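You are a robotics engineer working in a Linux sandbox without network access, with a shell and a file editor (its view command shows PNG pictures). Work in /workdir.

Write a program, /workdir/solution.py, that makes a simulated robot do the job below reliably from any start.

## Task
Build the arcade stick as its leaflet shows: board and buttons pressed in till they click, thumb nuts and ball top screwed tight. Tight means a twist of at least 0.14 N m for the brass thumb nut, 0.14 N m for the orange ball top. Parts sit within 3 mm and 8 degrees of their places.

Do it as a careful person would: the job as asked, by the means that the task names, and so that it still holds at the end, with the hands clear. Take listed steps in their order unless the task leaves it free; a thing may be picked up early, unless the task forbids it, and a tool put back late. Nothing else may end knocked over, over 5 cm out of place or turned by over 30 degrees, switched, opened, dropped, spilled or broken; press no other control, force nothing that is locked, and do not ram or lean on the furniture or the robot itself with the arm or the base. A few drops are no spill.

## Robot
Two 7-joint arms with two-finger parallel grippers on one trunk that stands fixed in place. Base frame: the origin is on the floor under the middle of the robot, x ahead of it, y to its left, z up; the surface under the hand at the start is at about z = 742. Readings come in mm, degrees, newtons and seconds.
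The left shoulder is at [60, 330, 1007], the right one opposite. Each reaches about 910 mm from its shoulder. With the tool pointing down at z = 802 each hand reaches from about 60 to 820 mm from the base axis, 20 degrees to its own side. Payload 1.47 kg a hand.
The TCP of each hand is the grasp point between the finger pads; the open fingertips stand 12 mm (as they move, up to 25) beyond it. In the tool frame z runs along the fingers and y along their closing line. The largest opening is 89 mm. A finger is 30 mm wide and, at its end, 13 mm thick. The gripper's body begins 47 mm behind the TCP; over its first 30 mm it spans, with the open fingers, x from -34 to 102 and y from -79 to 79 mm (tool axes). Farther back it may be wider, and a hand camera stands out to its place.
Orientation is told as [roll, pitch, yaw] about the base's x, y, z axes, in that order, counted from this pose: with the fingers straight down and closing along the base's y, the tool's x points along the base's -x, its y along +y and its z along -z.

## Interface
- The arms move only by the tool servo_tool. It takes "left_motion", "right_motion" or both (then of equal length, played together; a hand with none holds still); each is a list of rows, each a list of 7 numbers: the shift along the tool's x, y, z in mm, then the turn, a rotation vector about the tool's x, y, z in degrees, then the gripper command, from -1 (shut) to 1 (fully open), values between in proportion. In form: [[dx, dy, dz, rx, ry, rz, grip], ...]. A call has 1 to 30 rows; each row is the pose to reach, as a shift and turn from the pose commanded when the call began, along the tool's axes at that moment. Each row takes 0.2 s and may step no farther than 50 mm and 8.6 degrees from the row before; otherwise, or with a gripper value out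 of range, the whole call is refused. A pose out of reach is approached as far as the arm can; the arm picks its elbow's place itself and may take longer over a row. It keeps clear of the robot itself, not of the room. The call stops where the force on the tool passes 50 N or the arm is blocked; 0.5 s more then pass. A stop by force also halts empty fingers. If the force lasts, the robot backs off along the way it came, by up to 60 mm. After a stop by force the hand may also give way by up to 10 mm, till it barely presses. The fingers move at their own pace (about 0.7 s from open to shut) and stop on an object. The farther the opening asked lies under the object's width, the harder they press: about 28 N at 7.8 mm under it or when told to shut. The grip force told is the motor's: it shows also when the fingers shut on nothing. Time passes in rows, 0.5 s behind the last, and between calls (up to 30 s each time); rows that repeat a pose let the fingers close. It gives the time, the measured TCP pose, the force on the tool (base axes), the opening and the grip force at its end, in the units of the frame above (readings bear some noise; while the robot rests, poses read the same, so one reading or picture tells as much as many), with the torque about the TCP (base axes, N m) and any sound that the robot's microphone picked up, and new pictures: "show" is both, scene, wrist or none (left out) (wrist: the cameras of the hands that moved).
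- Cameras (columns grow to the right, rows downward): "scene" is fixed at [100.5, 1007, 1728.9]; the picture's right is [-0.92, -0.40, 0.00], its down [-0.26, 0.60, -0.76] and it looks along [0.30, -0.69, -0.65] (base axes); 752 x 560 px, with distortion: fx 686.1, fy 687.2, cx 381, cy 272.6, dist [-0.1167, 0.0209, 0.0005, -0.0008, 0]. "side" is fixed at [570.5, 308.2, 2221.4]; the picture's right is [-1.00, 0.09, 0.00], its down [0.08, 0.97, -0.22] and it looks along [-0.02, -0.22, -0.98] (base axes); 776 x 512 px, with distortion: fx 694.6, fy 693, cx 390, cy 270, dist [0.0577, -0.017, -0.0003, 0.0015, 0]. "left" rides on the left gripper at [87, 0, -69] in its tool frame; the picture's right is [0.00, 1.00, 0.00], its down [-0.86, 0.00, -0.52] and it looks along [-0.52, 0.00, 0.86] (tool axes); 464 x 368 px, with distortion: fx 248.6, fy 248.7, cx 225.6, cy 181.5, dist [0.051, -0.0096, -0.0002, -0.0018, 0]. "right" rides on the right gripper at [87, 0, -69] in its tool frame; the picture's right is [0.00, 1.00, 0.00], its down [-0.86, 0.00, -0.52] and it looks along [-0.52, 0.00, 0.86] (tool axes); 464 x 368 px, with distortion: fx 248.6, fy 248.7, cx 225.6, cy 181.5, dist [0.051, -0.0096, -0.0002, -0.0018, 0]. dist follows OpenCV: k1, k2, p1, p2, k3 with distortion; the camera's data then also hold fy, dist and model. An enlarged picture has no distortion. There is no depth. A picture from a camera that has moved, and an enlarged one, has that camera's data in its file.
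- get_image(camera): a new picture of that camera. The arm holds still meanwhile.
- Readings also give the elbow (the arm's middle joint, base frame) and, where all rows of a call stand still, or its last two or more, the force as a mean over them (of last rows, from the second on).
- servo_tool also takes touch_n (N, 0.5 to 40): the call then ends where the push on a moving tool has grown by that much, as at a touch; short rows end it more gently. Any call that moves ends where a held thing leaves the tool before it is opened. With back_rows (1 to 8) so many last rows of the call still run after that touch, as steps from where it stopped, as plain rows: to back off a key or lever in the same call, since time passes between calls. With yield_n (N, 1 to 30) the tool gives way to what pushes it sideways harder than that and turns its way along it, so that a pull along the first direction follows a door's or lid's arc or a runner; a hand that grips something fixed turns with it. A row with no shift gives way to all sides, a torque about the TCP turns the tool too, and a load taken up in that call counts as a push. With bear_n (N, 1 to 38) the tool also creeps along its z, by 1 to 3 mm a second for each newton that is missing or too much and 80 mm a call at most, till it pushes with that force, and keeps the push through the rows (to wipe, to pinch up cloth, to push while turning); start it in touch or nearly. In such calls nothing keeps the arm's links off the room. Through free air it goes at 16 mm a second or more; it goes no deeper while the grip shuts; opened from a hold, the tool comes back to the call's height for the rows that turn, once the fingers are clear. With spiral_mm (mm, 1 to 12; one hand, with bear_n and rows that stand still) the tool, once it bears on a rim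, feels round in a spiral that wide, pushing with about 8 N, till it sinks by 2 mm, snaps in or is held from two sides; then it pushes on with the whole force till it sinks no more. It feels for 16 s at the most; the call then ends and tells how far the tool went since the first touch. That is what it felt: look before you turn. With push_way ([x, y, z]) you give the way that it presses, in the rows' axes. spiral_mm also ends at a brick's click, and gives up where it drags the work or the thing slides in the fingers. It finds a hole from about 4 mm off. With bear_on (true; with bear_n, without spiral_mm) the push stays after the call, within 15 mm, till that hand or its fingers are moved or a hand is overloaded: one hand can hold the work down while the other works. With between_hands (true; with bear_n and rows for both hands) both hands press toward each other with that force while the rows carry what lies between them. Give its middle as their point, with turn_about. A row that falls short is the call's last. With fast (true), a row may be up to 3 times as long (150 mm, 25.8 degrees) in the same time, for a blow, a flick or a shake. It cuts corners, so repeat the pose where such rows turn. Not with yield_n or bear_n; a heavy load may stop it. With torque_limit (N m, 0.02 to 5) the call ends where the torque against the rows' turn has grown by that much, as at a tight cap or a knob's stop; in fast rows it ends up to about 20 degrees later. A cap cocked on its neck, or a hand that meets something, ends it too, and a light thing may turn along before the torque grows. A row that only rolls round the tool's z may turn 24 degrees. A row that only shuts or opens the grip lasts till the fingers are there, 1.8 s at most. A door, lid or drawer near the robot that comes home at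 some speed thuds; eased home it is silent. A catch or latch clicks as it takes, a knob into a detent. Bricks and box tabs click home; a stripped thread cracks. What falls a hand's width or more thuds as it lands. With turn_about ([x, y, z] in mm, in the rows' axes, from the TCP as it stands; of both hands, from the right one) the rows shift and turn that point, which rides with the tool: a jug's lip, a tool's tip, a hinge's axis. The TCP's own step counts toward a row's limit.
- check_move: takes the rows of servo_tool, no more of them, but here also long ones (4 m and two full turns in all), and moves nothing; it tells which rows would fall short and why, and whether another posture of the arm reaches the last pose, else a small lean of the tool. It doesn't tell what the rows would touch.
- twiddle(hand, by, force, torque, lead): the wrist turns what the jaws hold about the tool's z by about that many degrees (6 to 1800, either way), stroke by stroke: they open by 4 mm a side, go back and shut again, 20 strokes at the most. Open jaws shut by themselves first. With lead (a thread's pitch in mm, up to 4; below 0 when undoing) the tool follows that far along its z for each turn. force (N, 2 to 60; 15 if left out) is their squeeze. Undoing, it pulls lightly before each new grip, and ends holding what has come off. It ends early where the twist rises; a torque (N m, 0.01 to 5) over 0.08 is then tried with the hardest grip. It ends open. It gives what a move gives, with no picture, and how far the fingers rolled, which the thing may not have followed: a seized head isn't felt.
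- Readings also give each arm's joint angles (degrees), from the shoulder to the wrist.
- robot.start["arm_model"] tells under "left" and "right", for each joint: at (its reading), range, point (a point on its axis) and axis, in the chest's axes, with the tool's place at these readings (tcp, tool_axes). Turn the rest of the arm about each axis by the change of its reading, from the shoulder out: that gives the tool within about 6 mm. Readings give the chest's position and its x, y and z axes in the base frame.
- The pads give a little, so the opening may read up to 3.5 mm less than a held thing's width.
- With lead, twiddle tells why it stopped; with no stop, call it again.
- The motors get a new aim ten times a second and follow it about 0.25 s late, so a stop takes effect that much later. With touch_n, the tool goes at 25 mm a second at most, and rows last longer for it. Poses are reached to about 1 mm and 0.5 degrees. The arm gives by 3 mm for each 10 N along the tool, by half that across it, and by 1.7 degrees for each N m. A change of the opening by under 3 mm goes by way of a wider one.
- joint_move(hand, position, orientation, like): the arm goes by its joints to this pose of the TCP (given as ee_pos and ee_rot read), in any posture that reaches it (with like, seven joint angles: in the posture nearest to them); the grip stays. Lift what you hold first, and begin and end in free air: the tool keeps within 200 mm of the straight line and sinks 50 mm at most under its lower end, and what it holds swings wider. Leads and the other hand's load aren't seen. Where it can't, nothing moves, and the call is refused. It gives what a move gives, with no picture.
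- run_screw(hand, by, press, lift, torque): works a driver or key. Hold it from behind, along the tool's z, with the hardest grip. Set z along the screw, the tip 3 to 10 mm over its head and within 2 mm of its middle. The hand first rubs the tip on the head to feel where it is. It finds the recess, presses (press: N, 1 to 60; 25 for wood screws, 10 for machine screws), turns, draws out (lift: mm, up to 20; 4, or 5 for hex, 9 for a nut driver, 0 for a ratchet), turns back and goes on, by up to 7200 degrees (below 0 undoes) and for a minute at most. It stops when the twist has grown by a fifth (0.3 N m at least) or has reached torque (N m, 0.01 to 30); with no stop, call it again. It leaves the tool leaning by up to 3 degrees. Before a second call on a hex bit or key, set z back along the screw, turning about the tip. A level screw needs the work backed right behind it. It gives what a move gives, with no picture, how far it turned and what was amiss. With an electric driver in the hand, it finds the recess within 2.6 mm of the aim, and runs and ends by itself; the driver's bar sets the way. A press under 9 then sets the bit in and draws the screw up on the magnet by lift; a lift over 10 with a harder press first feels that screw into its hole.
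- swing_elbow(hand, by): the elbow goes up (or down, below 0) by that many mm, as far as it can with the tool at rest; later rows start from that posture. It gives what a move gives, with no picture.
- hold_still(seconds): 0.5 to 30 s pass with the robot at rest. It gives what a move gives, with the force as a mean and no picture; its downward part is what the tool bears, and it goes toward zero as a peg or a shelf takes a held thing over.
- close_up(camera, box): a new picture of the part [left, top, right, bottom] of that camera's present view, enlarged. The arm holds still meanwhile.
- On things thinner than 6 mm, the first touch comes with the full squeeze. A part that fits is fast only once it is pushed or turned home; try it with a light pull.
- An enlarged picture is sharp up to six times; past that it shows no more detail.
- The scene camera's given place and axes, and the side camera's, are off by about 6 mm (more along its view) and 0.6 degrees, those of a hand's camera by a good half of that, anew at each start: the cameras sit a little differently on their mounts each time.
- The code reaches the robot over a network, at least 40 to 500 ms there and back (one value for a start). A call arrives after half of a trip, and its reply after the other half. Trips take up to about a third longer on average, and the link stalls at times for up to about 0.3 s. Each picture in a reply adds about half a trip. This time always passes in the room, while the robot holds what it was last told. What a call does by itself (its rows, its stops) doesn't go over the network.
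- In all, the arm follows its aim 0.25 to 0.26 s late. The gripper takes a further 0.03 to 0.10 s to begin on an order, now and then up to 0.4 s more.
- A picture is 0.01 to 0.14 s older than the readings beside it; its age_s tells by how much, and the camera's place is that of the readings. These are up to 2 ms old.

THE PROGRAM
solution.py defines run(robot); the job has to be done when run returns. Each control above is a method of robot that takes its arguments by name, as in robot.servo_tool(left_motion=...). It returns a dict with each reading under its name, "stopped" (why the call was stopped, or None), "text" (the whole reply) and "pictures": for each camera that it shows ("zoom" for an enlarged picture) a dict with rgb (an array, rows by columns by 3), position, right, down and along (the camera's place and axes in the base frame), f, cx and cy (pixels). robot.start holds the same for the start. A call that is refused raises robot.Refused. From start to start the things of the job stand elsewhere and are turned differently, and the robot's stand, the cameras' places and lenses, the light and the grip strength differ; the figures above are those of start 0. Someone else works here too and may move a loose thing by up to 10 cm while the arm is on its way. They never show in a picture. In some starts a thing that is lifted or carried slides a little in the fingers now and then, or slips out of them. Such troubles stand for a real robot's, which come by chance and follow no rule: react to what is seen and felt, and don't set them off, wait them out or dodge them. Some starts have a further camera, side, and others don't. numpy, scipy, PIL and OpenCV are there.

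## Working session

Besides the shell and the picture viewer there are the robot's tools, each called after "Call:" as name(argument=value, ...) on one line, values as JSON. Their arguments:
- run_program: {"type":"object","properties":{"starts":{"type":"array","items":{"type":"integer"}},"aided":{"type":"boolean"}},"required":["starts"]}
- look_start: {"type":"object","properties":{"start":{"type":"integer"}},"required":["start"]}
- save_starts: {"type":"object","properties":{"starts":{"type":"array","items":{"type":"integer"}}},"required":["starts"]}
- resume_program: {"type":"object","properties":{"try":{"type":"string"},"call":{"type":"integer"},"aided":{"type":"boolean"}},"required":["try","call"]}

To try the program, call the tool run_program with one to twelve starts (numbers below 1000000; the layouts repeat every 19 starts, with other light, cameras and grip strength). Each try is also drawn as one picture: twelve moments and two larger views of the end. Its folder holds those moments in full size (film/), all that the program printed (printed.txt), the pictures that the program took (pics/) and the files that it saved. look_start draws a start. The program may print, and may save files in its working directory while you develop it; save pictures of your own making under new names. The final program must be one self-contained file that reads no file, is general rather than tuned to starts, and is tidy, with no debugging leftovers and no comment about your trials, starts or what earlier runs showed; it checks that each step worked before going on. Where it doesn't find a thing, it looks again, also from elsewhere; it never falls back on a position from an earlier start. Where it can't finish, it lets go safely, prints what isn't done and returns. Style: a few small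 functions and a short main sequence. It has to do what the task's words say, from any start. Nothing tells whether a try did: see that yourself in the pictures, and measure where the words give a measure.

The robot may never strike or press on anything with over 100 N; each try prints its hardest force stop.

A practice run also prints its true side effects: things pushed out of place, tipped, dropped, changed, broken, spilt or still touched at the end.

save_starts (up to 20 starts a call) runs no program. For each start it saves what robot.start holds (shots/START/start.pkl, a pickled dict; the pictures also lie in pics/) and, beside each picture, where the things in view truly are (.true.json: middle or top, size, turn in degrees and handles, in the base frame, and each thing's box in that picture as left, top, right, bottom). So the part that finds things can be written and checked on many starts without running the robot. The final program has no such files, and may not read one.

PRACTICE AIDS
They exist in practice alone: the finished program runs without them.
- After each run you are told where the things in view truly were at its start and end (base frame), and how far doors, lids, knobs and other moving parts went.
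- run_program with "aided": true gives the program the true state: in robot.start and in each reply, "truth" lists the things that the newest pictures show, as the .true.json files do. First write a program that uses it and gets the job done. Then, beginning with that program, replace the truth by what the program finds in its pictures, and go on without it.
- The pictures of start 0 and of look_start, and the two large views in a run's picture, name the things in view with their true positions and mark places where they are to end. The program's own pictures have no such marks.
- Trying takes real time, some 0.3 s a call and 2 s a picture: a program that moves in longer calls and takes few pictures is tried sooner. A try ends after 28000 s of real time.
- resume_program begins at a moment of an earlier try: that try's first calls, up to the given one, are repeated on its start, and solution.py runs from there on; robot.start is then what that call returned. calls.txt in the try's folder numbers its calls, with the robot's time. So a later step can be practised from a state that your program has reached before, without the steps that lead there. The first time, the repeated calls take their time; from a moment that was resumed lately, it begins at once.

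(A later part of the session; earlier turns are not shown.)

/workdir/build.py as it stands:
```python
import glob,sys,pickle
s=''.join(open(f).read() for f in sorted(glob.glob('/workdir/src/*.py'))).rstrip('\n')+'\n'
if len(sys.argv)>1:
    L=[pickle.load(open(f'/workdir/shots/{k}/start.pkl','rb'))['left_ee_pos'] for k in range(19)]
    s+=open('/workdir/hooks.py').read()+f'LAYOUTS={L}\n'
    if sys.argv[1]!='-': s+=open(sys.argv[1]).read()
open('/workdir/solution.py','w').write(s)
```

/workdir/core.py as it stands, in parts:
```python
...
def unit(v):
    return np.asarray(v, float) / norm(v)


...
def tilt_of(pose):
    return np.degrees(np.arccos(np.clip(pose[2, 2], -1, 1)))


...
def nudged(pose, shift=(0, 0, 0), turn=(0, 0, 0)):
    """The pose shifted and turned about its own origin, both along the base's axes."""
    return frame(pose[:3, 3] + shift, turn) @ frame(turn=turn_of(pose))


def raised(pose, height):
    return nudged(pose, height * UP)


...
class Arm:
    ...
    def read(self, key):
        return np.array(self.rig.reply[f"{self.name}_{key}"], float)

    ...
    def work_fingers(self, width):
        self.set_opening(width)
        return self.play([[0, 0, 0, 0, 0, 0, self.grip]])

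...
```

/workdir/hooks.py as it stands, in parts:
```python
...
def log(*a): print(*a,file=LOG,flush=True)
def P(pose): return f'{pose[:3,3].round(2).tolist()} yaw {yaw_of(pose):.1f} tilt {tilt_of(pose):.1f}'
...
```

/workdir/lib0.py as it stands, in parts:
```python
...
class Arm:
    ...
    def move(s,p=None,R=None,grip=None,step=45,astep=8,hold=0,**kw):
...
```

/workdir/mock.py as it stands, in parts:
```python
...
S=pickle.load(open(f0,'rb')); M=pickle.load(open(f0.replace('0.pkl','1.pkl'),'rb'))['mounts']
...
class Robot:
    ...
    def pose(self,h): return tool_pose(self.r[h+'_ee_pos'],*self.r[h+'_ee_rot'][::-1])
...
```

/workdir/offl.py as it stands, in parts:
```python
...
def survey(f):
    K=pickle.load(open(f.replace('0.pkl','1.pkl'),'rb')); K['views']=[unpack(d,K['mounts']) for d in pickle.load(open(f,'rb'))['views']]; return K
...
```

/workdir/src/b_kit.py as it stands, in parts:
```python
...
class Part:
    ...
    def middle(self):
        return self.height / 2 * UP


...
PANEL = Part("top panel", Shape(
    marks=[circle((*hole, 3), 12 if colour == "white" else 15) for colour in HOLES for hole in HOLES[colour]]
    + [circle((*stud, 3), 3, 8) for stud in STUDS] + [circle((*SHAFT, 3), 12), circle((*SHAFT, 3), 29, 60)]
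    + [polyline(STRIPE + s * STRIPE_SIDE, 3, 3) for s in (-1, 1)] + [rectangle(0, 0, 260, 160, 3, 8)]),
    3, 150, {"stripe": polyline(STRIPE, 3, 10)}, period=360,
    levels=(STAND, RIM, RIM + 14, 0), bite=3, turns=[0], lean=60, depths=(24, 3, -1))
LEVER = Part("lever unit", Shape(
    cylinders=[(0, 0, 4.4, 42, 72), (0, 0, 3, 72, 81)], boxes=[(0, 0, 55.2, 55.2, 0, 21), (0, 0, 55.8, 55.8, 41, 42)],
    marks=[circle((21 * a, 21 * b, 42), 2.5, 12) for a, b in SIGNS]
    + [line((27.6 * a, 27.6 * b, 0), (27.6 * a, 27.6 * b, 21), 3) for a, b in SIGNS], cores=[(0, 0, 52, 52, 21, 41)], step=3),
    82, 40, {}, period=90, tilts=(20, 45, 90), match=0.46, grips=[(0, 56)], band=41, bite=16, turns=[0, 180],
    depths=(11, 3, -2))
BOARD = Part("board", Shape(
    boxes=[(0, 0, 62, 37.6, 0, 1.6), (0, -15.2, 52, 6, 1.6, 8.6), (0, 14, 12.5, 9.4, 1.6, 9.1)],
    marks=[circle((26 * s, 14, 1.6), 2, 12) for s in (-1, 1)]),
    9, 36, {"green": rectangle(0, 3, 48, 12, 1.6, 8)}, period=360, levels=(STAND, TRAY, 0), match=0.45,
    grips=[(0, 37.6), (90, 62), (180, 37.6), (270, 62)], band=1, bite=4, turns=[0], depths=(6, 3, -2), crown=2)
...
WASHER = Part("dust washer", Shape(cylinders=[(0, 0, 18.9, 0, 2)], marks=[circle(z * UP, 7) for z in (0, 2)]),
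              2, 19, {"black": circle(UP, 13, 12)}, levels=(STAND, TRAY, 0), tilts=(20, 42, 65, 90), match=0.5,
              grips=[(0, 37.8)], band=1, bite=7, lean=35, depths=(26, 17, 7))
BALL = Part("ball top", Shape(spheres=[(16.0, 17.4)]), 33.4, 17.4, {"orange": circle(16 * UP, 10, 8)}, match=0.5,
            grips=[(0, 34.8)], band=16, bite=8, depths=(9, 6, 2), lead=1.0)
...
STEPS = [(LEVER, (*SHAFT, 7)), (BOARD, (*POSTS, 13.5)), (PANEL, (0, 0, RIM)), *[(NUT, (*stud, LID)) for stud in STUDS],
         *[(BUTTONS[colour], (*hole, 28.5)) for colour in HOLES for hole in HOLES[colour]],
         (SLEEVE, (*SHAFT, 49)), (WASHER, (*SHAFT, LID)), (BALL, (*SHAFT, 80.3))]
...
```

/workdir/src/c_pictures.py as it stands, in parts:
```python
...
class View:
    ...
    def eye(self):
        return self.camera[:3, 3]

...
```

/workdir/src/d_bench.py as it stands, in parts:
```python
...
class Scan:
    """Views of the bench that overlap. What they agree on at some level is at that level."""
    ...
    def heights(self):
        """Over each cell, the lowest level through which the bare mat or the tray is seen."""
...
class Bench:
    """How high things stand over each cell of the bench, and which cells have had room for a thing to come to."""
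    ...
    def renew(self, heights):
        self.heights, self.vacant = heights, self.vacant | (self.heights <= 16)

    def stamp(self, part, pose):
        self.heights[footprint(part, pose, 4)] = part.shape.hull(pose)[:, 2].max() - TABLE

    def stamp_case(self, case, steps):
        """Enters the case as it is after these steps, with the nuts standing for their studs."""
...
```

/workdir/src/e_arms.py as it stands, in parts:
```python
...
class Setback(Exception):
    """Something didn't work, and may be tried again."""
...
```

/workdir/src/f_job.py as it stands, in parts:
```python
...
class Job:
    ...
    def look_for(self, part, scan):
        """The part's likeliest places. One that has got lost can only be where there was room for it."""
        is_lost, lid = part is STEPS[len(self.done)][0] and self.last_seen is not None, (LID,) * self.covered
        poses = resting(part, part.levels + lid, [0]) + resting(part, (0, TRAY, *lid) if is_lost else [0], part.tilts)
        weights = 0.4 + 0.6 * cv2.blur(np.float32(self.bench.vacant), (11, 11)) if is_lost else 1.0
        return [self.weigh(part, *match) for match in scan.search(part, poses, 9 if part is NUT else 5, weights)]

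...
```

```bash
cd /workdir && cat src/f_job.py
```

```text
# ---------------------------------------------------------------- grasps

BRUSH = 0.8                # how far the shut fingertips may be aimed into what a part lies on


@dataclass(eq=False)
class Grasp:
    part: Part
    tool: np.ndarray
    width: float
    held: np.ndarray               # the part's pose in the tool's frame
    risk: float = 0.0              # a cost for holding less well than others

    def tool_for(self, pose):
        return pose @ inv(self.held)

    @property
    def pitch(self):
        """The tool's pitch at which the part is upright."""
        return np.degrees(np.arctan2(self.held[0, 2], -self.held[2, 2]))


def above_table(tool, width, points=()):
    """How far the fingertips, or the lowest of the points, are above the table."""
    corners = carry(tool, [(x, 0, fingertip(width)) for x in (-15, 15)])
    return np.vstack([corners, *points])[:, 2].min() - TABLE


def panel_grasps(pose, pitch=45):
    """The fingers are too wide for the holes, but with the tool pitched a corner of each goes into one."""
    depth = min(9, pose[2, 3] + 2.7 - TABLE)
    for a, b in combinations(np.array(HOLES["red"] + HOLES["yellow"]), 2):
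        width = norm(b - a) - 2 * np.sqrt(15 ** 2 - depth ** 2)
        for flip in (-90, 90):
            tool = tool_pose(0 * UP, np.degrees(np.arctan2(*(b - a)[::-1])) + flip, pitch)
            tool = centred(tool, (-15, 0, fingertip(width)), np.r_[(a + b) / 2, 3 - depth])
            yield Grasp(PANEL, pose @ tool, width, inv(tool), risk=1.8 * (64 - norm(b - a)))


def grasps(part, pose):
    """The ways to take the part: from above or with a lean, mid-pad or off it, and always square to its axis."""
    turns = np.arange(0, 360, part.period or 15)
    if not part.period and 10 < tilt_of(pose) < 170:
        turns = np.degrees(np.arctan2(pose[2, 1], pose[2, 0])) + np.array([0, 180])
    for turn, (across, width), pitch, aside in product(turns, part.grips, (-20, -10, 0, 10, 20, 30), (0, -8, 8)):
        jaws = pose @ upright(0 * UP, turn + across)
        if abs(jaws[2, 1]) < 0.4:
            tool = tool_pose(0 * UP, heading_of(jaws), pitch)
            tool = centred(tool, (aside, 0, fingertip(width) - part.bite), carry(pose, part.band * UP))
            shortfall = max(0, -above_table(tool, width) - BRUSH)
            tool = raised(tool, shortfall)
            yield Grasp(part, tool, width, inv(tool) @ pose @ upright(0 * UP, turn), 1.5 * abs(aside) + 8 * shortfall)


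def is_seated(part, pose, seat):
    """Whether the part is in its place, or needs only to be pressed or screwed home."""
    offset = inv(seat) @ pose
    turned = part.period and abs(wrap(yaw_of(offset), part.period)) > 4
    slack = part.depths[1] + 1 if part.crown or part.lead else max(2.5, part.depths[1] / 4)
    return norm(offset[:2, 3]) < (8 if part is PANEL else 2.8) and offset[2, 3] < slack and tilt_of(offset) < 8 and not turned


# ---------------------------------------------------------------- the job

CROWDED = 200              # from this cost on, the hand feels its way
AIMS = [0 * UP, *circle(0 * UP, 0.9, 6)[[0, 2, 4, 1, 3, 5], :3]]       # for a part that doesn't go in at once


class Job:
    def __init__(self, robot):
        self.rig = Rig(robot)
        self.arms = [Arm(self.rig, "left"), Arm(self.rig, "right")]
        self.bench, self.is_calibrated = Bench(), False
        self.arm = self.case = self.grasp = None
        self.shaft = 0 * UP                             # how far the lever's shaft stands from its place
        self.surveys, self.matches, self.missed, self.done = 0, [], [], []
        self.last_seen, self.visited = None, []         # the present part's pose, and the poses tried for it

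    @property
    def covered(self):
        return is_covered(self.done)

    @property
    def landmark(self):
        """What the case is known by, and how high up that is."""
        return (lid_with(self.done), RIM) if self.covered else (CASE, 0)

    def on_case(self, point):
        return self.case is not None and CASE_ROOM.contains(carry(inv(self.case), point))

    def use(self, arm):
        for other in self.arms:
            if other is not arm:
                other.park()
        self.arm = arm
        return arm

    def go_to_best(self, options):
        """Of the options (cost, arm, poses to visit, label), starts on the best that can be done; gives its label."""
        now, may_unwind = {arm: arm.pose for arm in self.arms}, not self.grasp or self.grasp.part is not PANEL

        def rating(option):
            cost, arm, poses, _ = option
            effort = norm((poses[0] - now[arm])[:3, 3]) + abs(arm.winding(poses[0]) - arm.winding(now[arm]))
            repeats = sum(other is arm and norm((poses[0] - pose)[:3] * (1, 1, 1, 0.03)) < 0.6 for other, pose in self.visited)
            return cost + effort / 25 + 40 * repeats + arm.strain(poses[0]) + arm.strain(poses[-1])

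        rated = sorted(((rating(option), option) for option in options), key=lambda pair: pair[0])
        for total, (cost, arm, poses, label) in rated[:40]:
            if total < np.inf and self.use(arm).can_visit(poses, may_unwind):
                self.visited.append((arm, poses[0]))
                arm.travel(poses[0], **{"touch_n": 12} if cost >= CROWDED else {})
                return label
        raise Setback("no hand can get there")

    # Finding things

    def scan(self):
        """Views of the whole bench, each time from other places."""
        views, aside = [], (0, 60, -40)[self.surveys % 3]
        stops = [(390, 450), (390, 250), (390, 50), (560, 50), (560, 250), (560, 450)]
        for arm in self.arms:
            self.use(arm).set_opening(0)
            for winding, route in [(38, stops), (200, stops[::-1])]:
                for x, y in route:
                    tcp = np.array([x, arm.side * (y + aside), TABLE + 245])
                    arm.move(*arm.route(arm.pose, arm.wound(tcp, winding)))
                    views.append(arm.look())
        self.surveys += 1
        return views

    def survey(self):
        """Maps the bench, and notes where the case is and where the parts that are left may be."""
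        views = self.scan()
        if not self.is_calibrated:
            panel = Scan(views).search(PANEL, resting(PANEL, [STAND], [0]), 1)[0][0]
            for arm in self.arms[::-1]:
                panel = self.use(arm).calibrate(panel)
        scan, self.is_calibrated, self.matches = Scan(views), True, []
        self.bench.renew(scan.heights())
        if self.case is None:
            part, level = self.landmark
            self.locate_case(raised(scan.search(part, resting(part, [level], [0]), 1)[0][0], -level))
        for part, count in Counter(part for part, _ in STEPS[len(self.done):]).items():
            matches = self.look_for(part, scan)
            self.matches += matches
            for match in sorted(matches, key=lambda match: -match.score)[:count]:
                self.bench.stamp(part, match.pose)

    def look_for(self, part, scan):
        """The part's likeliest places. One that has got lost can only be where there was room for it."""
        is_lost, lid = part is STEPS[len(self.done)][0] and self.last_seen is not None, (LID,) * self.covered
        poses = resting(part, part.levels + lid, [0]) + resting(part, (0, TRAY, *lid) if is_lost else [0], part.tilts)
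        weights = 0.4 + 0.6 * cv2.blur(np.float32(self.bench.vacant), (11, 11)) if is_lost else 1.0
        return [self.weigh(part, *match) for match in scan.search(part, poses, 9 if part is NUT else 5, weights)]

    def weigh(self, part, pose, score):
        """A match counts for less among other things, and for nothing where its like is already built in."""
        match = Match(part, pose, score)
        if not self.on_case(match.middle):
            match.score *= 0.6 + 0.4 * self.bench.bareness(match.middle, part.radius + 12)
        if any(other is part and match.is_near(carry(self.case, place)) for other, place in self.done):
            match.score = 0
        return match

    def rating(self, match):
        """Low where the part was missed before or another one matches better."""
        doubts = [other for other in self.matches if other.score > match.score]
        doubts += [other for other in self.missed if other.part is match.part]
        return match.score * 0.6 ** sum(match.is_near(other.middle) for other in doubts)

    def find(self, part):
        """Looks closely at the likeliest places of the part till it is there; gives its pose."""
        if self.last_seen is not None:
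            with suppress(NotThere):
                return self.inspect(part, self.last_seen)
        likely = sorted((match for match in self.matches if match.part is part), key=self.rating, reverse=True)[:3]
        for match in [match for match in likely if self.rating(match) > 0.65 * self.rating(likely[0])]:
            self.matches.remove(match)
            with suppress(NotThere):
                return self.inspect(part, match.pose)
        raise Setback(f"no {part.name} is in sight")

    def inspect(self, part, guess):
        """Looks closely from two sides; gives the part's pose near the guess."""
        middle, views = carry(guess, part.middle), []
        for _ in range(2):
            options = []
            for arm in self.arms:
                tools = [arm.facing(middle, 225 + 0.7 * part.radius, *turn) for turn in product(ANY_TURN, (0, -20, 20))]
                tools = [tool for tool in tools if all((tool @ arm.mount)[:3, 2] @ view.camera[:3, 2] < 0.89 for view in views)]
                options += [(crowding + 180 - tilt_of(tool), arm, [tool], None)
                            for tool, crowding in zip(tools, self.bench.crowding(tools, 89, middle))]
                arm.set_opening(89)
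            self.go_to_best(options)
            views.append(self.arm.look_at(part, guess))
        on_lid = self.covered and self.on_case(middle)
        pose, quality = identify(views, part, guess, (TABLE + LID) * on_lid)
        if quality < part.match:
            self.missed.append(Match(part, guess, 0))
            raise NotThere(f"the {part.name} isn't where it was expected")
        return pose

    def locate_case(self, guess):
        (part, level), self.case = self.landmark, None
        self.case = raised(self.inspect(part, raised(guess, level)), -level)

    def follow_case(self):
        """Sees where the covered case is now, from where the hand stands."""
        part, level = self.landmark
        seen, quality = track(self.arm.look(), part, raised(self.case, level))
        self.case = raised(seen, -level) if quality > 0.9 * part.match else None
        if self.case is None:
            raise Setback("the case has moved")

    # Taking and carrying

    def take(self, part, pose, goals):
        """Picks the part up; tells whether the grasp lets it go straight to one of the goals."""
        self.bench.clear(part, pose)
        ways, gap = (list(panel_grasps(pose)), 8) if part is PANEL else (list(grasps(part, pose)), 14)
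        costs = self.bench.crowding([way.tool for way in ways], [way.width + gap for way in ways], carry(pose, part.middle))
        options = []
        for (grasp, cost), arm in product(zip(ways, costs), self.arms):
            path, cost = [raised(grasp.tool, 45), grasp.tool], cost + grasp.risk
            if abs(grasp.pitch) < part.lean:
                ends = sorted((grasp.tool_for(self.case @ goal) for goal in goals), key=arm.strain)
                options += [(cost, arm, [*path, end], (grasp, True)) for end in ends[:2]]
            if part is not PANEL:
                detour = 60 + 1.5 * max(0, abs(grasp.pitch - 20) - 40) + 180 - tilt_of(grasp.tool)
                options.append((cost + detour, arm, path, (grasp, False)))
        grasp, direct = self.go_to_best(options)
        self.arm.work_fingers(grasp.width + gap)
        seen, quality = track(self.arm.look_at(part, pose), part, pose)
        if quality < 0.8 * part.match:
            raise Setback(f"the {part.name} has moved")
        self.close_on(grasp, (seen - pose)[:3, 3])
        return direct

    def close_on(self, grasp, shift):
        arm, part, tool = self.arm, grasp.part, nudged(grasp.tool, shift)
        arm.settle(raised(tool, part.bite + min(12, part.height - part.band) + 4), 1.0)
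        if arm.lower(tool, 4) > part.bite:
            raise Setback(f"something is in the way of the fingers at the {part.name}")
        if self.rig.reply["stopped"]:
            arm.move(raised(arm.pose, max(0, fingertip(grasp.width) - fingertip(arm.opening) - BRUSH)))
        arm.work_fingers(0)
        grasp.held = inv(arm.pose) @ tool @ grasp.held
        if abs(arm.opening - grasp.width) > 8 or arm.move(raised(arm.pose, 30), step=10, touch_n=12):
            arm.let_go()
            raise Setback(f"the {part.name} didn't come up with the fingers")
        self.grasp = grasp
        self.check_grasp()

    def check_grasp(self):
        """Makes sure that the part is still in the fingers, and sees how it sits there."""
        arm, part, guess = self.arm, self.grasp.part, self.arm.pose @ self.grasp.held
        if arm.opening < 3:
            raise Setback(f"the {part.name} has slipped out")
        view = arm.look_at(part, guess)
        level, free = track(view, part, guess), max(free_fits([view], part, [guess]), key=lambda fit: fit[1])
        slid = abs(free[0] - level[0])[2, 3] > 1.6 or norm(turn_of(free[0] @ inv(level[0]))) > 2
        pose, quality = free if slid and free[1] > level[1] + 0.14 or part is PANEL else level
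        if quality < 0.7 * part.match:
            raise Setback(f"the {part.name} isn't held as it should be")
        self.grasp.held = inv(arm.pose) @ pose

    def free_spots(self):
        """Poses of the tool, with costs, that stand the held part as upright as can be where both hands reach it."""
        opening, grasp, part = self.arm.opening, self.grasp, self.grasp.part
        room = CELL * cv2.distanceTransform(np.uint8(self.bench.heights == 0), cv2.DIST_L2, 5)[::10, ::10].ravel()
        spots = GRID[::10, ::10].reshape(-1, 3)
        costs = 2 * (part.radius + 35 - room).clip(0) + norm(spots - (500, 0, TABLE), axis=1) / 8
        for k in costs.argsort()[:12]:
            tools = [tool_pose(spots[k], yaw, np.clip(grasp.pitch, -20, 60)) for yaw in ANY_TURN]
            tools = [centred(tool, carry(grasp.held, part.middle), spots[k]) for tool in tools]
            height = above_table(tools[0], opening, part.shape.hull(tools[0] @ grasp.held))
            tools = [raised(tool, 0.5 - height) for tool in tools]
            yield from zip(costs[k] + self.bench.crowding(tools, opening + 10, spots[k]), tools)

    def set_down(self):
        """Stands the held part on a free spot, or lays the panel back where it was; gives its pose."""
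        arm, grasp, part = self.arm, self.grasp, self.grasp.part
        spots = [(CROWDED, grasp.tool_for(self.last_seen))] if part is PANEL else self.free_spots()
        arm.lower(self.go_to_best([(cost, arm, [raised(tool, 15), tool], tool) for cost, tool in spots]), 4)
        pose = arm.pose @ grasp.held
        return self.release(levelled(part, pose) if tilt_of(pose) < 30 else pose)

    def release(self, pose):
        self.arm.let_go()
        self.grasp, self.last_seen = None, pose
        return pose

    # Putting together

    def insert(self, goals):
        """Brings the held part to one of the goals, which are poses in the case's frame, and lets it go there."""
        arm, grasp, part = self.arm, self.grasp, self.grasp.part
        entry, caught, free = part.depths
        tools = [grasp.tool_for(self.case @ goal) for goal in goals]
        goal = self.go_to_best([(0, arm, [raised(tool, entry + 15), tool], goal) for tool, goal in zip(tools, goals)])
        self.rig.clicked = False
        for aim in AIMS:
            if self.covered:
                self.follow_case()
            self.check_grasp()
            tool = nudged(grasp.tool_for(self.case @ goal), aim)
            if 180 - tilt_of(tool) > part.lean + 10:
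                raise Setback(f"the {part.name} has turned in the fingers")
            arm.settle(raised(tool, entry + 2), 0.4)
            if arm.feel_in(raised(tool, free), caught - free, part is WASHER) or self.rig.clicked or aim is AIMS[-1]:
                break
            arm.move(raised(arm.pose, 15), step=5)
        pose = self.release(raised(self.case @ goal, 1.5 * bool(part.crown) + 4 * bool(part.lead)))
        if self.covered:
            self.follow_case()
        elif part is not PANEL:
            self.locate_case(self.case)
        return pose

    def press(self, part, seat):
        """Presses the part home with shut fingers till it clicks."""
        tcp = carry(seat, (part.crown + fingertip(0)) * UP)
        tools = [tool_pose(tcp, yaw_of(seat) + turn) for turn in ((0, 180) if part is BOARD else ANY_TURN)]
        for force in (10, 25):
            if not self.rig.clicked:
                for arm in self.arms:
                    arm.set_opening(0)
                tool = self.go_to_best([(0, arm, [raised(tool, 35), tool], tool) for arm, tool in product(self.arms, tools)])
                self.arm.settle(raised(tool, min(part.depths[1], 10) + 3), 1.0)
                self.arm.lower(raised(tool, -8), force)
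        if not self.rig.clicked and self.inspect(part, seat)[2, 3] > seat[2, 3] + 0.7:
            raise Setback(f"the {part.name} didn't click")

    def screw(self, part, pose, place):
        """Turns the part down its thread till it is seated and tight."""
        tight, width = False, part.grips[0][1]
        for _ in range(4):
            tcp = carry(pose, (part.band - part.bite + 1 + fingertip(width)) * UP)
            tools = [(arm, arm.wound(tcp, 170)) for arm in self.arms]
            tool = self.go_to_best([(0, arm, [raised(tool, 35), tool], tool) for arm, tool in tools])
            arm = self.arm
            arm.set_opening(width + 12)
            arm.settle(raised(tool, part.height), 0.6)
            arm.lower(tool, 5)
            arm.work_fingers(0)
            if tight:
                arm.twiddle(-240, force=40, lead=-part.lead)
                arm.work_fingers(0)
            arm.bear(3)
            tight = arm.tighten(part.lead)
            arm.let_go()
            self.case = nudged(self.case, (arm.pose - tool)[:3, 3] * (1, 1, 0))
            self.follow_case()
            pose = self.inspect(part, self.case @ frame(place))
            if tight and pose[2, 3] < TABLE + place[2] + 1.8:
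                return
        raise Setback(f"the {part.name} doesn't come tight")

    def mount(self, part, place):
        """Brings a part to its place, if need be by way of the bench, and makes it fast there."""
        for arm in self.arms:
            if arm.is_twisted:
                arm.park()
        self.bench.stamp_case(self.case, self.done)
        pose = self.find(part)
        for _ in range(6):
            self.last_seen, seat = pose, self.case @ frame(place)
            if is_seated(part, pose, seat):
                return self.fasten(part, pose, place)
            # The wrist can't give the panel half a turn in one grasp, so then it is first laid crosswise on the case.
            crosswise = part is PANEL and abs(yaw_of(inv(seat) @ pose)) > 130
            goals = CROSSWISE if crosswise else [upright(place, turn) for turn in part.turns]
            pose = self.inspect(part, self.insert(goals) if self.take(part, pose, goals) else self.set_down())
        raise Setback(f"the {part.name} doesn't go into its place")

    def fasten(self, part, pose, place):
        if part.crown:
            self.press(part, self.case @ frame(place))
        if part.lead:
            self.screw(part, pose, place)
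        if part is PANEL:
            self.case = raised(pose, -RIM)
        if part is SLEEVE:
            self.shaft = (carry(inv(self.case), carry(pose, part.middle)) - place) * (1, 1, 0)

    # Recovering

    def empty_hand(self):
        if self.grasp and self.arm.opening > 3:
            self.set_down()
        self.grasp = None

    def build_in(self, part, place):
        """Does one step of the leaflet; after each setback it looks over the bench and tries again."""
        self.rig.clicked, self.last_seen, self.visited = False, None, []
        for tries_left in range(7, -1, -1):
            try:
                self.empty_hand()
                if not self.is_calibrated or tries_left < 7:
                    self.survey()
                self.mount(part, place + self.shaft)
                return self.done.append((part, place))
            except Setback as setback:
                if not tries_left:
                    raise
                print(f"Looking again: {setback}.")

    def withdraw(self):
        for step in (self.empty_hand, *[arm.park for arm in self.arms]):
            with suppress(Setback):
                step()


def run(robot):
    job = Job(robot)
    try:
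        for part, place in STEPS:
            job.build_in(part, place)
        print("The arcade stick is built.")
    except Setback as setback:
        print(f"Stopped, since {setback}. Not done: {', '.join(part.name for part, _ in STEPS[len(job.done):])}.")
    job.withdraw()
```

```bash
cd /workdir && cat hooks.py mock.py t16.py offl.py sm.py; cat var1.py var2.py var3.py
```

```text
# ======== development hooks
import time, pickle, traceback, sys
np.set_printoptions(suppress=True,linewidth=200,precision=1)
LOG=open('log.txt','w'); T0=time.time(); NK=[0]; RIG=[None]; LIMIT=[9000]; JOB=[None]
class TimeUp(BaseException): pass
def log(*a): print(*a,file=LOG,flush=True)
def P(pose): return f'{pose[:3,3].round(2).tolist()} yaw {yaw_of(pose):.1f} tilt {tilt_of(pose):.1f}'
def extra(r): return ' | '.join(l for l in r['text'].split('\n') if not re.match(r'(left|right)_|chest|t:|(left|right) joints|stops so far',l))
def draw(v,E=None,s=1.0):
    im=v.rgb.copy()
    if E is not None and len(E):
      for u,w in v.project(E[:,:3]):
        if abs(u)<3000 and abs(w)<3000: cv2.circle(im,(int(u*16),int(w*16)),12,(255,0,255),-1,cv2.LINE_AA,4)
    return im[...,::-1]
def pack(v): return dict(rgb=cv2.imencode('.jpg',v.rgb,[cv2.IMWRITE_JPEG_QUALITY,96,cv2.IMWRITE_JPEG_SAMPLING_FACTOR,cv2.IMWRITE_JPEG_SAMPLING_FACTOR_444])[1],f=v.f,centre=v.centre,tool=v.tool,opening=v.opening,arm=v.arm.name,mount=v.arm.mount,gains=v.arm.gains)
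def keep(tag,views,part,guess,pose,q,**more):
    NK[0]+=1; name=f'k{NK[0]:03d}_{tag}_{part.name.split()[0]}'
    cv2.imwrite(name+'.jpg',np.hstack([draw(v,placed(pose,v.outline(part.shape,pose))) for v in views]))
    pickle.dump(dict(views=[pack(v) for v in views],part=part.name,guess=guess,pose=pose,q=q,**more),open(name+'.pkl','wb'))
    c=JOB[0].case if JOB[0] else None
    rel=f' in case {(inv(c)@pose)[:3,3].round(1).tolist()}' if c is not None and JOB[0].on_case(pose[:3,3]+5*UP) else ''
    log(f'  {name} q {q:.2f} {P(pose)} moved {(pose-guess)[:3,3].round(2).tolist()}{rel}')
def _wrap():
    global identify,track,free_fits
    ask0,id0,track0,bf0,init0=Rig.ask,identify,track,free_fits,Setback.__init__
    def ask(self,control,**a):
        if time.time()-T0>LIMIT[0]: raise TimeUp()
        RIG[0]=self; r=ask0(self,control,**a)
        if control=='close_up': return r
        if control=='check_move':
            if 'every row' not in r['text']: log('    check',list(a)[0][:5],r['text'][:230].replace('\n',' '))
            return r
        h=a.get('hand') or list(a)[0].split('_')[0]; who='<'.join(f.name for f in traceback.extract_stack()[-2:-8:-1] if f.name not in('call','play','move','ask','best','<genexpr>'))
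        log(f"    t{r['t']:.0f} [{time.time()-T0:.0f}] {h[0]} {who[:34]} {r[h+'_ee_pos']} {r[h+'_ee_rot']} F{r[h+'_force']} o{r[h+'_opening']} j{np.round(r[h+'_joint angles']).astype(int).tolist()} {extra(r)}")
        return r
    Rig.ask=ask
    def identify(views,part,guess,floor):
        pose,q=id0(views,part,guess,floor); keep('id',views,part,guess,pose,q,floor=floor); return pose,q
    def track(view,part,guess,*a):
        pose,q=track0(view,part,guess,*a); keep(sys._getframe(1).f_code.co_name,[view],part,guess,pose,q); return pose,q
    def free_fits(views,part,guesses,floor=0):
        fits=bf0(views,part,guesses,floor); pose,q=max(fits,key=lambda f:f[1])
        if sys._getframe(1).f_code.co_name=='check_grasp': log(f'      free q {q:.2f} {P(pose)} moved {(pose-guesses[0])[:3,3].round(2).tolist()}')
        return fits
    def init(self,*a): log('SETBACK',*a); init0(self,*a)
    Setback.__init__=init
    scan0,survey0,mount0,cal0,best0=Job.scan,Job.survey,Job.mount,Arm.calibrate,Job.go_to_best
    def scan(self):
        JOB[0]=self; views=scan0(self); NK[0]+=1; self.sname=f'k{NK[0]:03d}_survey'; pickle.dump(dict(views=[pack(v) for v in views]),open(self.sname+'0.pkl','wb')); return views
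    def survey(self):
        try: survey0(self)
        finally:
            if self.is_calibrated:
                pickle.dump(dict(mounts={a.name:a.mount for a in self.arms},case=self.case,done=len(self.done)),open(self.sname+'1.pkl','wb'))
                cv2.imwrite(self.sname+'.png',cv2.applyColorMap(np.uint8(np.sqrt(self.bench.heights.clip(0,300)/300)*255),cv2.COLORMAP_TURBO)[::-1,::-1])
                for part in dict.fromkeys(m.part for m in self.matches): log(' found',part.name,[(m.pose[:3,3].round().astype(int).tolist(),round(tilt_of(m.pose)),round(float(m.score),2)) for m in self.matches if m.part is part])
    def mount(self,part,place):
        log(f'STEP {len(self.done)} {part.name} {place} t{self.rig.reply["t"]:.0f} [{time.time()-T0:.0f}] cpu {time.process_time():.0f}'); mount0(self,part,place); log('DONE',part.name,'case',P(self.case))
    def calibrate(self,panel):
        m=self.mount; log('calibrate',self.name,P(panel)); look0=self.look; V=[]
        self.look=lambda *a:(V.append(look0(*a)),V[-1])[1]
        p=panel
        try: p=cal0(self,panel)
        finally:
            del self.look
            if V: keep('cal',V,PANEL,panel,p,0,mount0=m)
        log('calibrated',P(p),'mount',(inv(m)@self.mount)[:3,3],turn_of(inv(m)@self.mount)); return p
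    def best(self,options):
        o=sorted(options,key=lambda o:o[0]); log('   options',sys._getframe(1).f_code.co_name,[(round(min(9999,float(x[0]))),x[1].name[0],round(heading_of(x[2][0])),round(180-tilt_of(x[2][0])),*([x[3][1]] if isinstance(x[3],tuple) else [])) for x in o[:4]]); return best0(self,options)
    Job.scan,Job.survey,Job.mount,Arm.calibrate,Job.go_to_best=scan,survey,mount,calibrate,best
_wrap()
_run=run
def run(robot):
    s=min(range(19),key=lambda k:norm(np.subtract(LAYOUTS[k],robot.start['left_ee_pos']))); log('layout',s)
    variant(s,robot)
    try: _run(robot)
    except TimeUp: log('TIME UP'); print('time up at step',len(JOB[0].done))
    except Exception: log(traceback.format_exc()); print(traceback.format_exc()[-400:])
    log(f'END t{RIG[0].reply["t"]:.0f} [{time.time()-T0:.0f}] cpu {time.process_time():.0f}')
def variant(s,robot): pass
import sys,os,glob,pickle,types,copy,json
s=int(sys.argv[1]); os.makedirs('/tmp/m',exist_ok=True); os.chdir('/tmp/m')
for f in glob.glob('/tmp/m/*'): os.remove(f)
src=open('/workdir/solution.py').read()
a=src.index('# ======== development hooks')
exec(compile(src[:a],'solution.py','exec'))
tr0,id0,bf0_=track,identify,free_fits
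FULL=len(sys.argv)>2
def track(view,part,guess,*a):
    if FULL: tr0(view,part,guess,*a)
    return guess,0.9
def free_fits(views,part,guesses,floor=0):
    if FULL: bf0_(views,part,guesses,floor)
    return [(guesses[0],0.9)]
def identify(views,part,guess,floor):
    if FULL: id0(views,part,guess,floor)
    return guess,0.9
f0=sorted(glob.glob(f'/workdir/runs/*_start{s}/k*_survey0.pkl'))[0]
S=pickle.load(open(f0,'rb')); M=pickle.load(open(f0.replace('0.pkl','1.pkl'),'rb'))['mounts']
scan0=Job.scan
def scan(self):
    scan0(self); V=[]
    for d in S['views']:
        arm=self.arms[d['arm']=='right']; arm.mount=M[d['arm']]
        v=View.__new__(View); v.rgb=cv2.imdecode(d['rgb'],1); v.f,v.centre,v.tool,v.opening,v.arm=d['f'],d['centre'],d['tool'],d['opening'],arm; V.append(v)
    return V
Job.scan=scan
cal0=Arm.calibrate
def cal(self,p):
    m=self.mount
    try: cal0(self,p)
    except Setback: pass
    self.mount=m; return p
Arm.calibrate=cal
exec(compile('\n'*src[:a].count('\n')+src[a:],'solution.py','exec'))
class Robot:
    class Refused(Exception): pass
    def __init__(self):
        self.start=pickle.load(open(f'/workdir/shots/{s}/start.pkl','rb')); self.r={k:v for k,v in self.start.items() if k!='pictures'}; self.r['stopped']=None
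    def pose(self,h): return tool_pose(self.r[h+'_ee_pos'],*self.r[h+'_ee_rot'][::-1])
    def set(self,h,p):
        self.r=dict(self.r); self.r[h+'_ee_pos']=p[:3,3].round(1).tolist(); self.r[h+'_ee_rot']=Rotation.from_matrix((p@frame(turn=(0,180,0)))[:3,:3]).as_euler('xyz',degrees=True).round(1).tolist()
        arm=[a for a in ARMS if a.name==h][0]; self.r[h+'_joint angles']=[0]*6+[arm.winding(p)-180]
    def servo_tool(self,**k):
        h=list(k)[0].split('_')[0]; rows=np.array(k[h+'_motion']); assert 1<=len(rows)<=30
        json.dumps(k)
        P_=[np.eye(4)]+[frame(r[:3],r[3:6]) for r in rows]
        for a,b in zip(P_,P_[1:]): assert norm((a-b)[:3,3])<=50 and norm(turn_of(inv(a)@b))<=8.6
        self.set(h,self.pose(h)@P_[-1]); self.r[h+'_opening']=(rows[-1][6]+1)*44.4 or (self.r[h+'_opening']-14 if len(rows)==1 and self.r[h+'_opening']>20 else self.r[h+'_opening']); self.r['t']+=0.2*len(rows)+0.8; self.r['text']='heard: snap' if k.get('touch_n')==10 else ''
        return self.r
    def check_move(self,**k):
        json.dumps(k); assert len(list(k.values())[0])<=30; return dict(text='every row is in reach')
    def twiddle(self,**k):
        json.dumps(k); self.r=dict(self.r,text='rose to the torque'); return self.r
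    def joint_move(self,**k):
        json.dumps(k); self.set(k['hand'],tool_pose(k['position'],k['orientation'][2])); return self.r
    def close_up(self,camera,box):
        assert 0<=box[0]<box[2]<=464 and 0<=box[1]<box[3]<=368,box
        z=464/(box[2]-box[0]); return dict(text='',pictures={'zoom':dict(rgb=np.random.randint(0,255,(374,464,3),np.uint8),f=248.6*z,cx=(225.6-box[0])*z,cy=(181.5-box[1])*z)})
ARMS=[]; i0=Arm.__init__
def init(self,*a): i0(self,*a); ARMS.append(self)
Arm.__init__=init
run(Robot())
exec(open('offl.py').read())
from multiprocessing import Pool
def job_for(K,done):
    j=Job.__new__(Job); j.bench=Bench(); j.case=K['case']; j.done=STEPS[:done]; j.last_seen=None; j.missed=[]; j.matches=[]; return j
def go(st):
    f=sorted(glob.glob(f'runs/0[12][91]_start{st}/k*_survey0.pkl'))[0]; K=survey(f); scan=Scan(K['views']); j=job_for(K,0); t=time.process_time()
    j.bench.renew(scan.heights()); T=truth(st); out=f'{st}:'
    for part in (LEVER,WASHER,NUT,SLEEVE,BUTTONS['red']):
        M=sorted(j.look_for(part,scan),key=lambda m:-m.score); tr=T[NAMES[part.name]]
        ok=[any(norm(m.middle[:2]-p[:2,3])<9 for p in tr) for m in M]
        out+=f" {part.name[:5]} {sum(ok)}/{len(tr)} {min([m.score for m,o in zip(M,ok) if o],default=0):.2f}>{max([m.score for m,o in zip(M,ok) if not o],default=0):.2f}"
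    return out+f' {time.process_time()-t:.0f}s'
for r in Pool(2).map(go,[38,20,21,42,43,46,47,48,49,50,51,52,53,34,36]): print(r)
import os,glob,types,pickle,time,json,sys
for f in sorted(glob.glob('/workdir/src/*.py')): exec(compile(open(f).read(),f,'exec'))
np.set_printoptions(suppress=True,linewidth=180,precision=2)
PARTS={p.name:p for p,_ in STEPS}; PARTS['case']=CASE
def P(pose): return f'{pose[:3,3].round(1).tolist()} yaw {yaw_of(pose):.1f} tilt {tilt_of(pose):.1f}'
def unpack(d,mounts=None):
    v=View.__new__(View); v.rgb=cv2.imdecode(d['rgb'],1); v.f,v.centre,v.tool,v.opening=d['f'],d['centre'],d['tool'],d['opening']
    v.arm=types.SimpleNamespace(name=d['arm'],mount=mounts[d['arm']] if mounts else d['mount'],gains=np.float32(d["gains"]/min(d["gains"]))); return v
def load(f):
    K=pickle.load(open(f,'rb')); K['views']=[unpack(d) for d in K['views']]; K['part']=PARTS[K['part']]; return K
def survey(f):
    K=pickle.load(open(f.replace('0.pkl','1.pkl'),'rb')); K['views']=[unpack(d,K['mounts']) for d in pickle.load(open(f,'rb'))['views']]; return K
def draw(v,E=None):
    im=v.rgb.copy()
    if E is not None:
      for u,w in v.project(E[:,:3]):
        if abs(u)<3000 and abs(w)<3000: cv2.circle(im,(int(u*16),int(w*16)),12,(255,0,255),-1,cv2.LINE_AA,4)
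    return im[...,::-1]
def show(views,part,pose,floor=0): return np.hstack([draw(v,placed(pose,v.outline(part.shape,pose,floor))) for v in views])
def truth(start):
    seen={}
    for f in glob.glob(f'/workdir/shots/{start%19}/pics/*.true.json'):
        for t in json.load(open(f))['things']: seen[(t['name'],tuple(t['centre']))]=t
    out={}
    for k,t in sorted(seen.items()): out.setdefault(t['name'],[]).append(upright([*t['centre'][:2],t['foot_top_z'][0]],t['yaw']))
    return out
NAMES={'thumb nut':'brass thumb nut','red button':'red arcade button','yellow button':'yellow arcade button','green button':'green arcade button','sleeve':'orange shaft sleeve','dust washer':'black dust washer','board':'green encoder board','lever unit':'lever unit','top panel':'top panel','case':'arcade stick case'}
import re,glob,sys
for f in sorted(glob.glob('runs/%s_start*/log.txt'%sys.argv[1]),key=lambda f:int(f.split('start')[1].split('/')[0])):
    out=[];cur=None
    for l in open(f):
        if l.startswith('STEP'): w=l.split(); out.append(' '+w[1]+w[2][0]+':'); continue
        if not out: out.append('pre:')
        if l.startswith('SETBACK'): out.append('!')
        elif l.startswith('DONE'): pass
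        elif re.match(r'    t\d+ ',l):
            who=l.split()[3]
            if 'heard' in l:
                h=re.search(r'heard: ([^|\n]*)',l)[1].strip(); out.append({'snap':'*' if 'press' in who else '+'}.get(h,'<'+h+'>'))
            if who.startswith('bear<feel'): out.append('S')
            elif who.startswith('insert<'): out.append('R')
            elif who.startswith('lower<set_down'): out.append('D')
            elif who.startswith('joint') or (who.startswith('park') and 'joint' in l): out.append('J')
            elif who.startswith('twiddle'): out.append('('+re.search(r'rolled: ([-\d]+)',l)[1]+('T' if 'rose to the torque' in l else 's' if 'slip' in l else '?' if 'stopped:' in l else '')+')')
            elif 'stopped' in l and not who.startswith(('lower<feel','lower<press')): out.append('['+who.split('<')[0]+'<'+(who.split('<')+[''])[1][:5]+']')
    print(f.split('/')[1][9:],''.join(out))
def variant(s,robot):
    global TWIST
    TWIST={17:0.4,2:0.6,15:1.0}.get(s,0.25)
    screw0=Job.screw
    def screw(self,arm,part,pose,seat):
        if len(self.done)==3 or part is BALL: screw0(self,arm,part,pose,seat)
    Job.screw=screw
    n=[0]; survey0=Job.survey
    def survey(self):
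        n[0]+=1
        if n[0]>4: raise KeyError('enough')
        survey0(self)
    Job.survey=survey
def variant(s,robot):
    LIMIT[0]=5400
    screw0,build0,survey0=Job.screw,Job.build_in,Job.survey
    def screw(self,part,pose,seat):
        if s in (0,3,6,7,8,14) or len(self.done)==3 or part is BALL: screw0(self,part,pose,seat)
    Job.screw=screw
    n=[0]; first=[True]
    def survey(self):
        n[0]+=1
        if n[0]>2+first[0]: raise KeyError('enough')
        survey0(self)
        if first[0]:
            first[0]=False; n[0]=0
            if s in (3,6,16,12,13,5,18):
                W=BUTTONS['white']
                for m in sorted((m for m in self.matches if m.part is W),key=lambda m:-m.score)[:3]:
                    with suppress(Setback): self.inspect(W,m.pose)
                self.missed=[]
    Job.survey=survey
    def build_in(self,part,place):
        n[0]=0
        try: build0(self,part,place)
        except Exception as e:
            log(traceback.format_exc()); print('skipped',len(self.done),part.name,repr(e)[:80])
            if part is PANEL or self.case is None: raise Setback('given up')
            self.done.append((part,place))
    Job.build_in=build_in
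def variant(s,robot):
    f0=Job.follow_case
    def follow_case(self):
        if self.covered: return f0(self)
        c=self.case
        try: f0(self)
        except Setback: pass
        self.case=c
    Job.follow_case=follow_case
```

```bash
cd /workdir && ls runs/021_start50/*survey* runs/021_start53/*survey* runs/021_start38/*survey* && cat > t17.py <<'E'
exec(open('offl.py').read())
from multiprocessing import Pool
def job_for(K,done):
    j=Job.__new__(Job); j.bench=Bench(); j.case=K['case']; j.done=STEPS[:done]; j.last_seen=None; j.missed=[]; j.matches=[]; return j
def go(st):
    F=sorted(glob.glob(f'runs/021_start{st}/k*_survey0.pkl')); K=survey(F[0]); scan=Scan(K['views']); j=job_for(K,0); j.bench.renew(scan.heights())
    for part,count in Counter(p for p,_ in STEPS).items():
        for m in sorted(j.look_for(part,scan),key=lambda m:-m.score)[:count]: j.bench.stamp(part,m.pose)
    K=survey(F[1]); j.done=STEPS[:K['done']]; j.case=K['case']; j.bench.stamp_case(j.case,j.done); j.last_seen=np.eye(4)
    scan=Scan(K['views']); j.bench.renew(scan.heights()); part=STEPS[K['done']][0]; t=time.process_time()
    M=sorted(j.look_for(part,scan),key=lambda m:-m.score)
    return f'{st} {part.name} {time.process_time()-t:.0f}s '+str([(m.middle.round().astype(int).tolist(),round(tilt_of(m.pose)),round(float(m.score),2)) for m in M])
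for r in Pool(2).map(go,[50,53,38]): print(r)
E
time python3 t17.py
```

```text
runs/021_start38/k001_survey.png
runs/021_start38/k001_survey0.pkl
runs/021_start38/k001_survey1.pkl
runs/021_start38/k043_survey.png
runs/021_start38/k043_survey0.pkl
runs/021_start38/k043_survey1.pkl
runs/021_start38/k059_survey.png
runs/021_start38/k059_survey0.pkl
runs/021_start38/k059_survey1.pkl
runs/021_start38/k062_survey.png
runs/021_start38/k062_survey0.pkl
runs/021_start38/k062_survey1.pkl
runs/021_start38/k065_survey.png
runs/021_start38/k065_survey0.pkl
runs/021_start38/k065_survey1.pkl
runs/021_start38/k068_survey.png
runs/021_start38/k068_survey0.pkl
runs/021_start38/k068_survey1.pkl
runs/021_start38/k071_survey.png
runs/021_start38/k071_survey0.pkl
runs/021_start38/k071_survey1.pkl
runs/021_start38/k074_survey.png
runs/021_start38/k074_survey0.pkl
runs/021_start38/k074_survey1.pkl
runs/021_start38/k077_survey.png
runs/021_start38/k077_survey0.pkl
runs/021_start38/k077_survey1.pkl
runs/021_start50/k001_survey.png
runs/021_start50/k001_survey0.pkl
runs/021_start50/k001_survey1.pkl
runs/021_start50/k008_survey.png
runs/021_start50/k008_survey0.pkl
runs/021_start50/k008_survey1.pkl
runs/021_start53/k001_survey.png
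runs/021_start53/k001_survey0.pkl
runs/021_start53/k001_survey1.pkl
runs/021_start53/k138_survey.png
runs/021_start53/k138_survey0.pkl
runs/021_start53/k138_survey1.pkl
runs/021_start53/k142_survey.png
runs/021_start53/k142_survey0.pkl
runs/021_start53/k142_survey1.pkl
runs/021_start53/k147_survey.png
runs/021_start53/k147_survey0.pkl
runs/021_start53/k147_survey1.pkl
runs/021_start53/k152_survey.png
runs/021_start53/k152_survey0.pkl
runs/021_start53/k152_survey1.pkl
runs/021_start53/k155_survey.png
runs/021_start53/k155_survey0.pkl
runs/021_start53/k155_survey1.pkl
runs/021_start53/k160_survey.png
runs/021_start53/k160_survey0.pkl
runs/021_start53/k160_survey1.pkl
runs/021_start53/k165_survey.png
runs/021_start53/k165_survey0.pkl
runs/021_start53/k165_survey1.pkl
50 lever unit 12s [([314, -288, 783], 0, 0.55), ([524, 58, 770], 90, 0.52), ([362, -308, 783], 0, 0.49), ([246, -320, 783], 0, 0.48), ([336, 410, 783], 0, 0.48)]
53 dust washer 16s [([432, 26, 751], 0, 0.62), ([396, -158, 761], 90, 0.41), ([394, -232, 761], 90, 0.39), ([396, -192, 761], 90, 0.39), ([392, -264, 761], 90, 0.36)]
38 thumb nut 9s [([670, 324, 748], 0, 0.9), ([444, -482, 748], 0, 0.55), ([516, 386, 748], 0, 0.52), ([426, 406, 753], 90, 0.5), ([598, 104, 753], 90, 0.49), ([492, 102, 753], 90, 0.48), ([370, 386, 753], 90, 0.42), ([440, -44, 801], 0, 0.0), ([304, -44, 801], 0, 0.0)]
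real	1m30.329s
user	2m21.054s
sys	0m9.407s
```

```bash
cd /workdir && python3 build.py - && time python3 mock.py 0 | tail -5; grep -c Traceback /tmp/m/log.txt; grep -E "STEP|SETBACK|END" /tmp/m/log.txt | head -40
```

```text
The arcade stick is built.
0
STEP 0 lever unit [-80.  -4.   7.] t154 [40] cpu 47
STEP 1 board [40.   8.  13.5] t205 [41] cpu 48
STEP 2 top panel [ 0.  0. 50.] t259 [41] cpu 49
STEP 3 thumb nut [-118.   68.   53.] t303 [42] cpu 50
STEP 4 thumb nut [-118.  -68.   53.] t366 [44] cpu 51
STEP 5 thumb nut [118.  68.  53.] t427 [45] cpu 53
STEP 6 thumb nut [118. -68.  53.] t497 [47] cpu 54
STEP 7 red button [-10.    5.   28.5] t565 [48] cpu 56
STEP 8 red button [-10.  -33.   28.5] t611 [50] cpu 57
STEP 9 yellow button [26.  19.  28.5] t683 [53] cpu 60
STEP 10 yellow button [ 26.  -19.   28.5] t728 [55] cpu 62
STEP 11 green button [62.  19.  28.5] t770 [56] cpu 64
STEP 12 green button [ 62.  -19.   28.5] t810 [58] cpu 65
STEP 13 blue button [98.  13.  28.5] t869 [60] cpu 67
STEP 14 blue button [ 98.  -25.   28.5] t910 [61] cpu 69
STEP 15 white button [-30.   58.   28.5] t955 [63] cpu 70
STEP 16 white button [ 6.  58.  28.5] t1003 [65] cpu 72
STEP 17 sleeve [-80.  -4.  49.] t1044 [67] cpu 74
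STEP 18 dust washer [-80.  -4.  53.] t1084 [69] cpu 76
STEP 19 ball top [-80.   -4.   80.3] t1122 [72] cpu 79
END t1185 [74] cpu 82
real	1m15.151s
user	1m15.641s
sys	0m5.989s
```

```bash
cd /workdir && cat > var4.py <<'E'
def variant(s,robot):
    global STEPS
    LIMIT[0]=4500
    rng=np.random.default_rng(s+100); S=STEPS
    if s in (0,1,2): order,drops=[0,1,2],{0:3,1:2,2:1}
    elif s in (3,4,6,10): order,drops=[0,2,3,4,5,6],{2:1,3:1,4:1,5:1}
    elif s in (7,8,9): order,drops=[0,2,17,18,19],{2:1,3:2,4:1}
    else: order,drops=[0,2,7,9,13,15],{2:1,3:1,4:1,5:1}
    STEPS=[S[k] for k in order]+[x for k,x in enumerate(S) if k not in order]
    ins0,build0,survey0,screw0=Job.insert,Job.build_in,Job.survey,Job.screw
    Job.screw=lambda self,part,pose,place: screw0(self,part,pose,place) if part is BALL else None
    def insert(self,goals):
        key,arm=len(self.done),self.arm
        if drops.get(key,0)>0:
            drops[key]-=1; target=(self.case@goals[0])[:3,3]; h=rng.uniform(15,110)
            way=unit((target-arm.pose[:3,3])*(1,1,0))*rng.uniform(0,60)*(h>60); a=rng.uniform(0,6.28)
            tilt=rng.uniform(5,35)*(0.3 if self.grasp.part is PANEL else 1)*(1 if h>50 else 0.4)
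            arm.move(raised(arm.pose,h),nudged(raised(arm.pose,h),way,tilt*np.array([np.cos(a),np.sin(a),0])))
            log('DROP',self.grasp.part.name,P(arm.pose@self.grasp.held))
            arm.work_fingers(arm.opening+10); arm.work_fingers(0)
        elif self.grasp.part is WASHER and s in (7,8): self.shaft=self.shaft; goals=[nudged(g,(1.0,0.8,0) if s==7 else (-0.3,1.5,0)) for g in goals]
        return ins0(self,goals)
    Job.insert=insert
    n=[0]
    def survey(self):
        n[0]+=1
        if n[0]>5: raise KeyError('enough')
        survey0(self)
    Job.survey=survey
    def build_in(self,part,place):
        if len(self.done)>=len(order): raise Setback('the test is over')
        n[0]=0 if part in (LEVER,WASHER,BOARD) else 2
        try: build0(self,part,place)
        except Exception as e:
            log(traceback.format_exc()); print('skipped',len(self.done),part.name,repr(e)[:80])
            if part is PANEL or self.case is None: raise Setback('given up')
            self.done.append((part,place))
    Job.build_in=build_in
E
python3 build.py var4.py && timeout 200 python3 mock.py 0 | tail -5; grep -c Traceback /tmp/m/log.txt; grep -E "STEP|SETBACK|END|DROP" /tmp/m/log.txt | head -40; rm -rf src_022; cp -r src src_022
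```

```text
Stopped, since the test is over. Not done: thumb nut, thumb nut, thumb nut, thumb nut, red button, red button, yellow button, yellow button, green button, green button, blue button, blue button, white button, white button, sleeve, dust washer, ball top.
0
STEP 0 lever unit [-80.  -4.   7.] t154 [51] cpu 61
DROP lever unit [483.65, -64.82, 866.58] yaw 90.1 tilt 6.3
STEP 1 board [40.   8.  13.5] t208 [52] cpu 62
DROP board [556.61, 34.92, 902.19] yaw -85.9 tilt 32.3
STEP 2 top panel [ 0.  0. 50.] t266 [53] cpu 63
DROP top panel [380.17, 106.1, 872.68] yaw -89.3 tilt 4.0
SETBACK the test is over
END t317 [54] cpu 63
```

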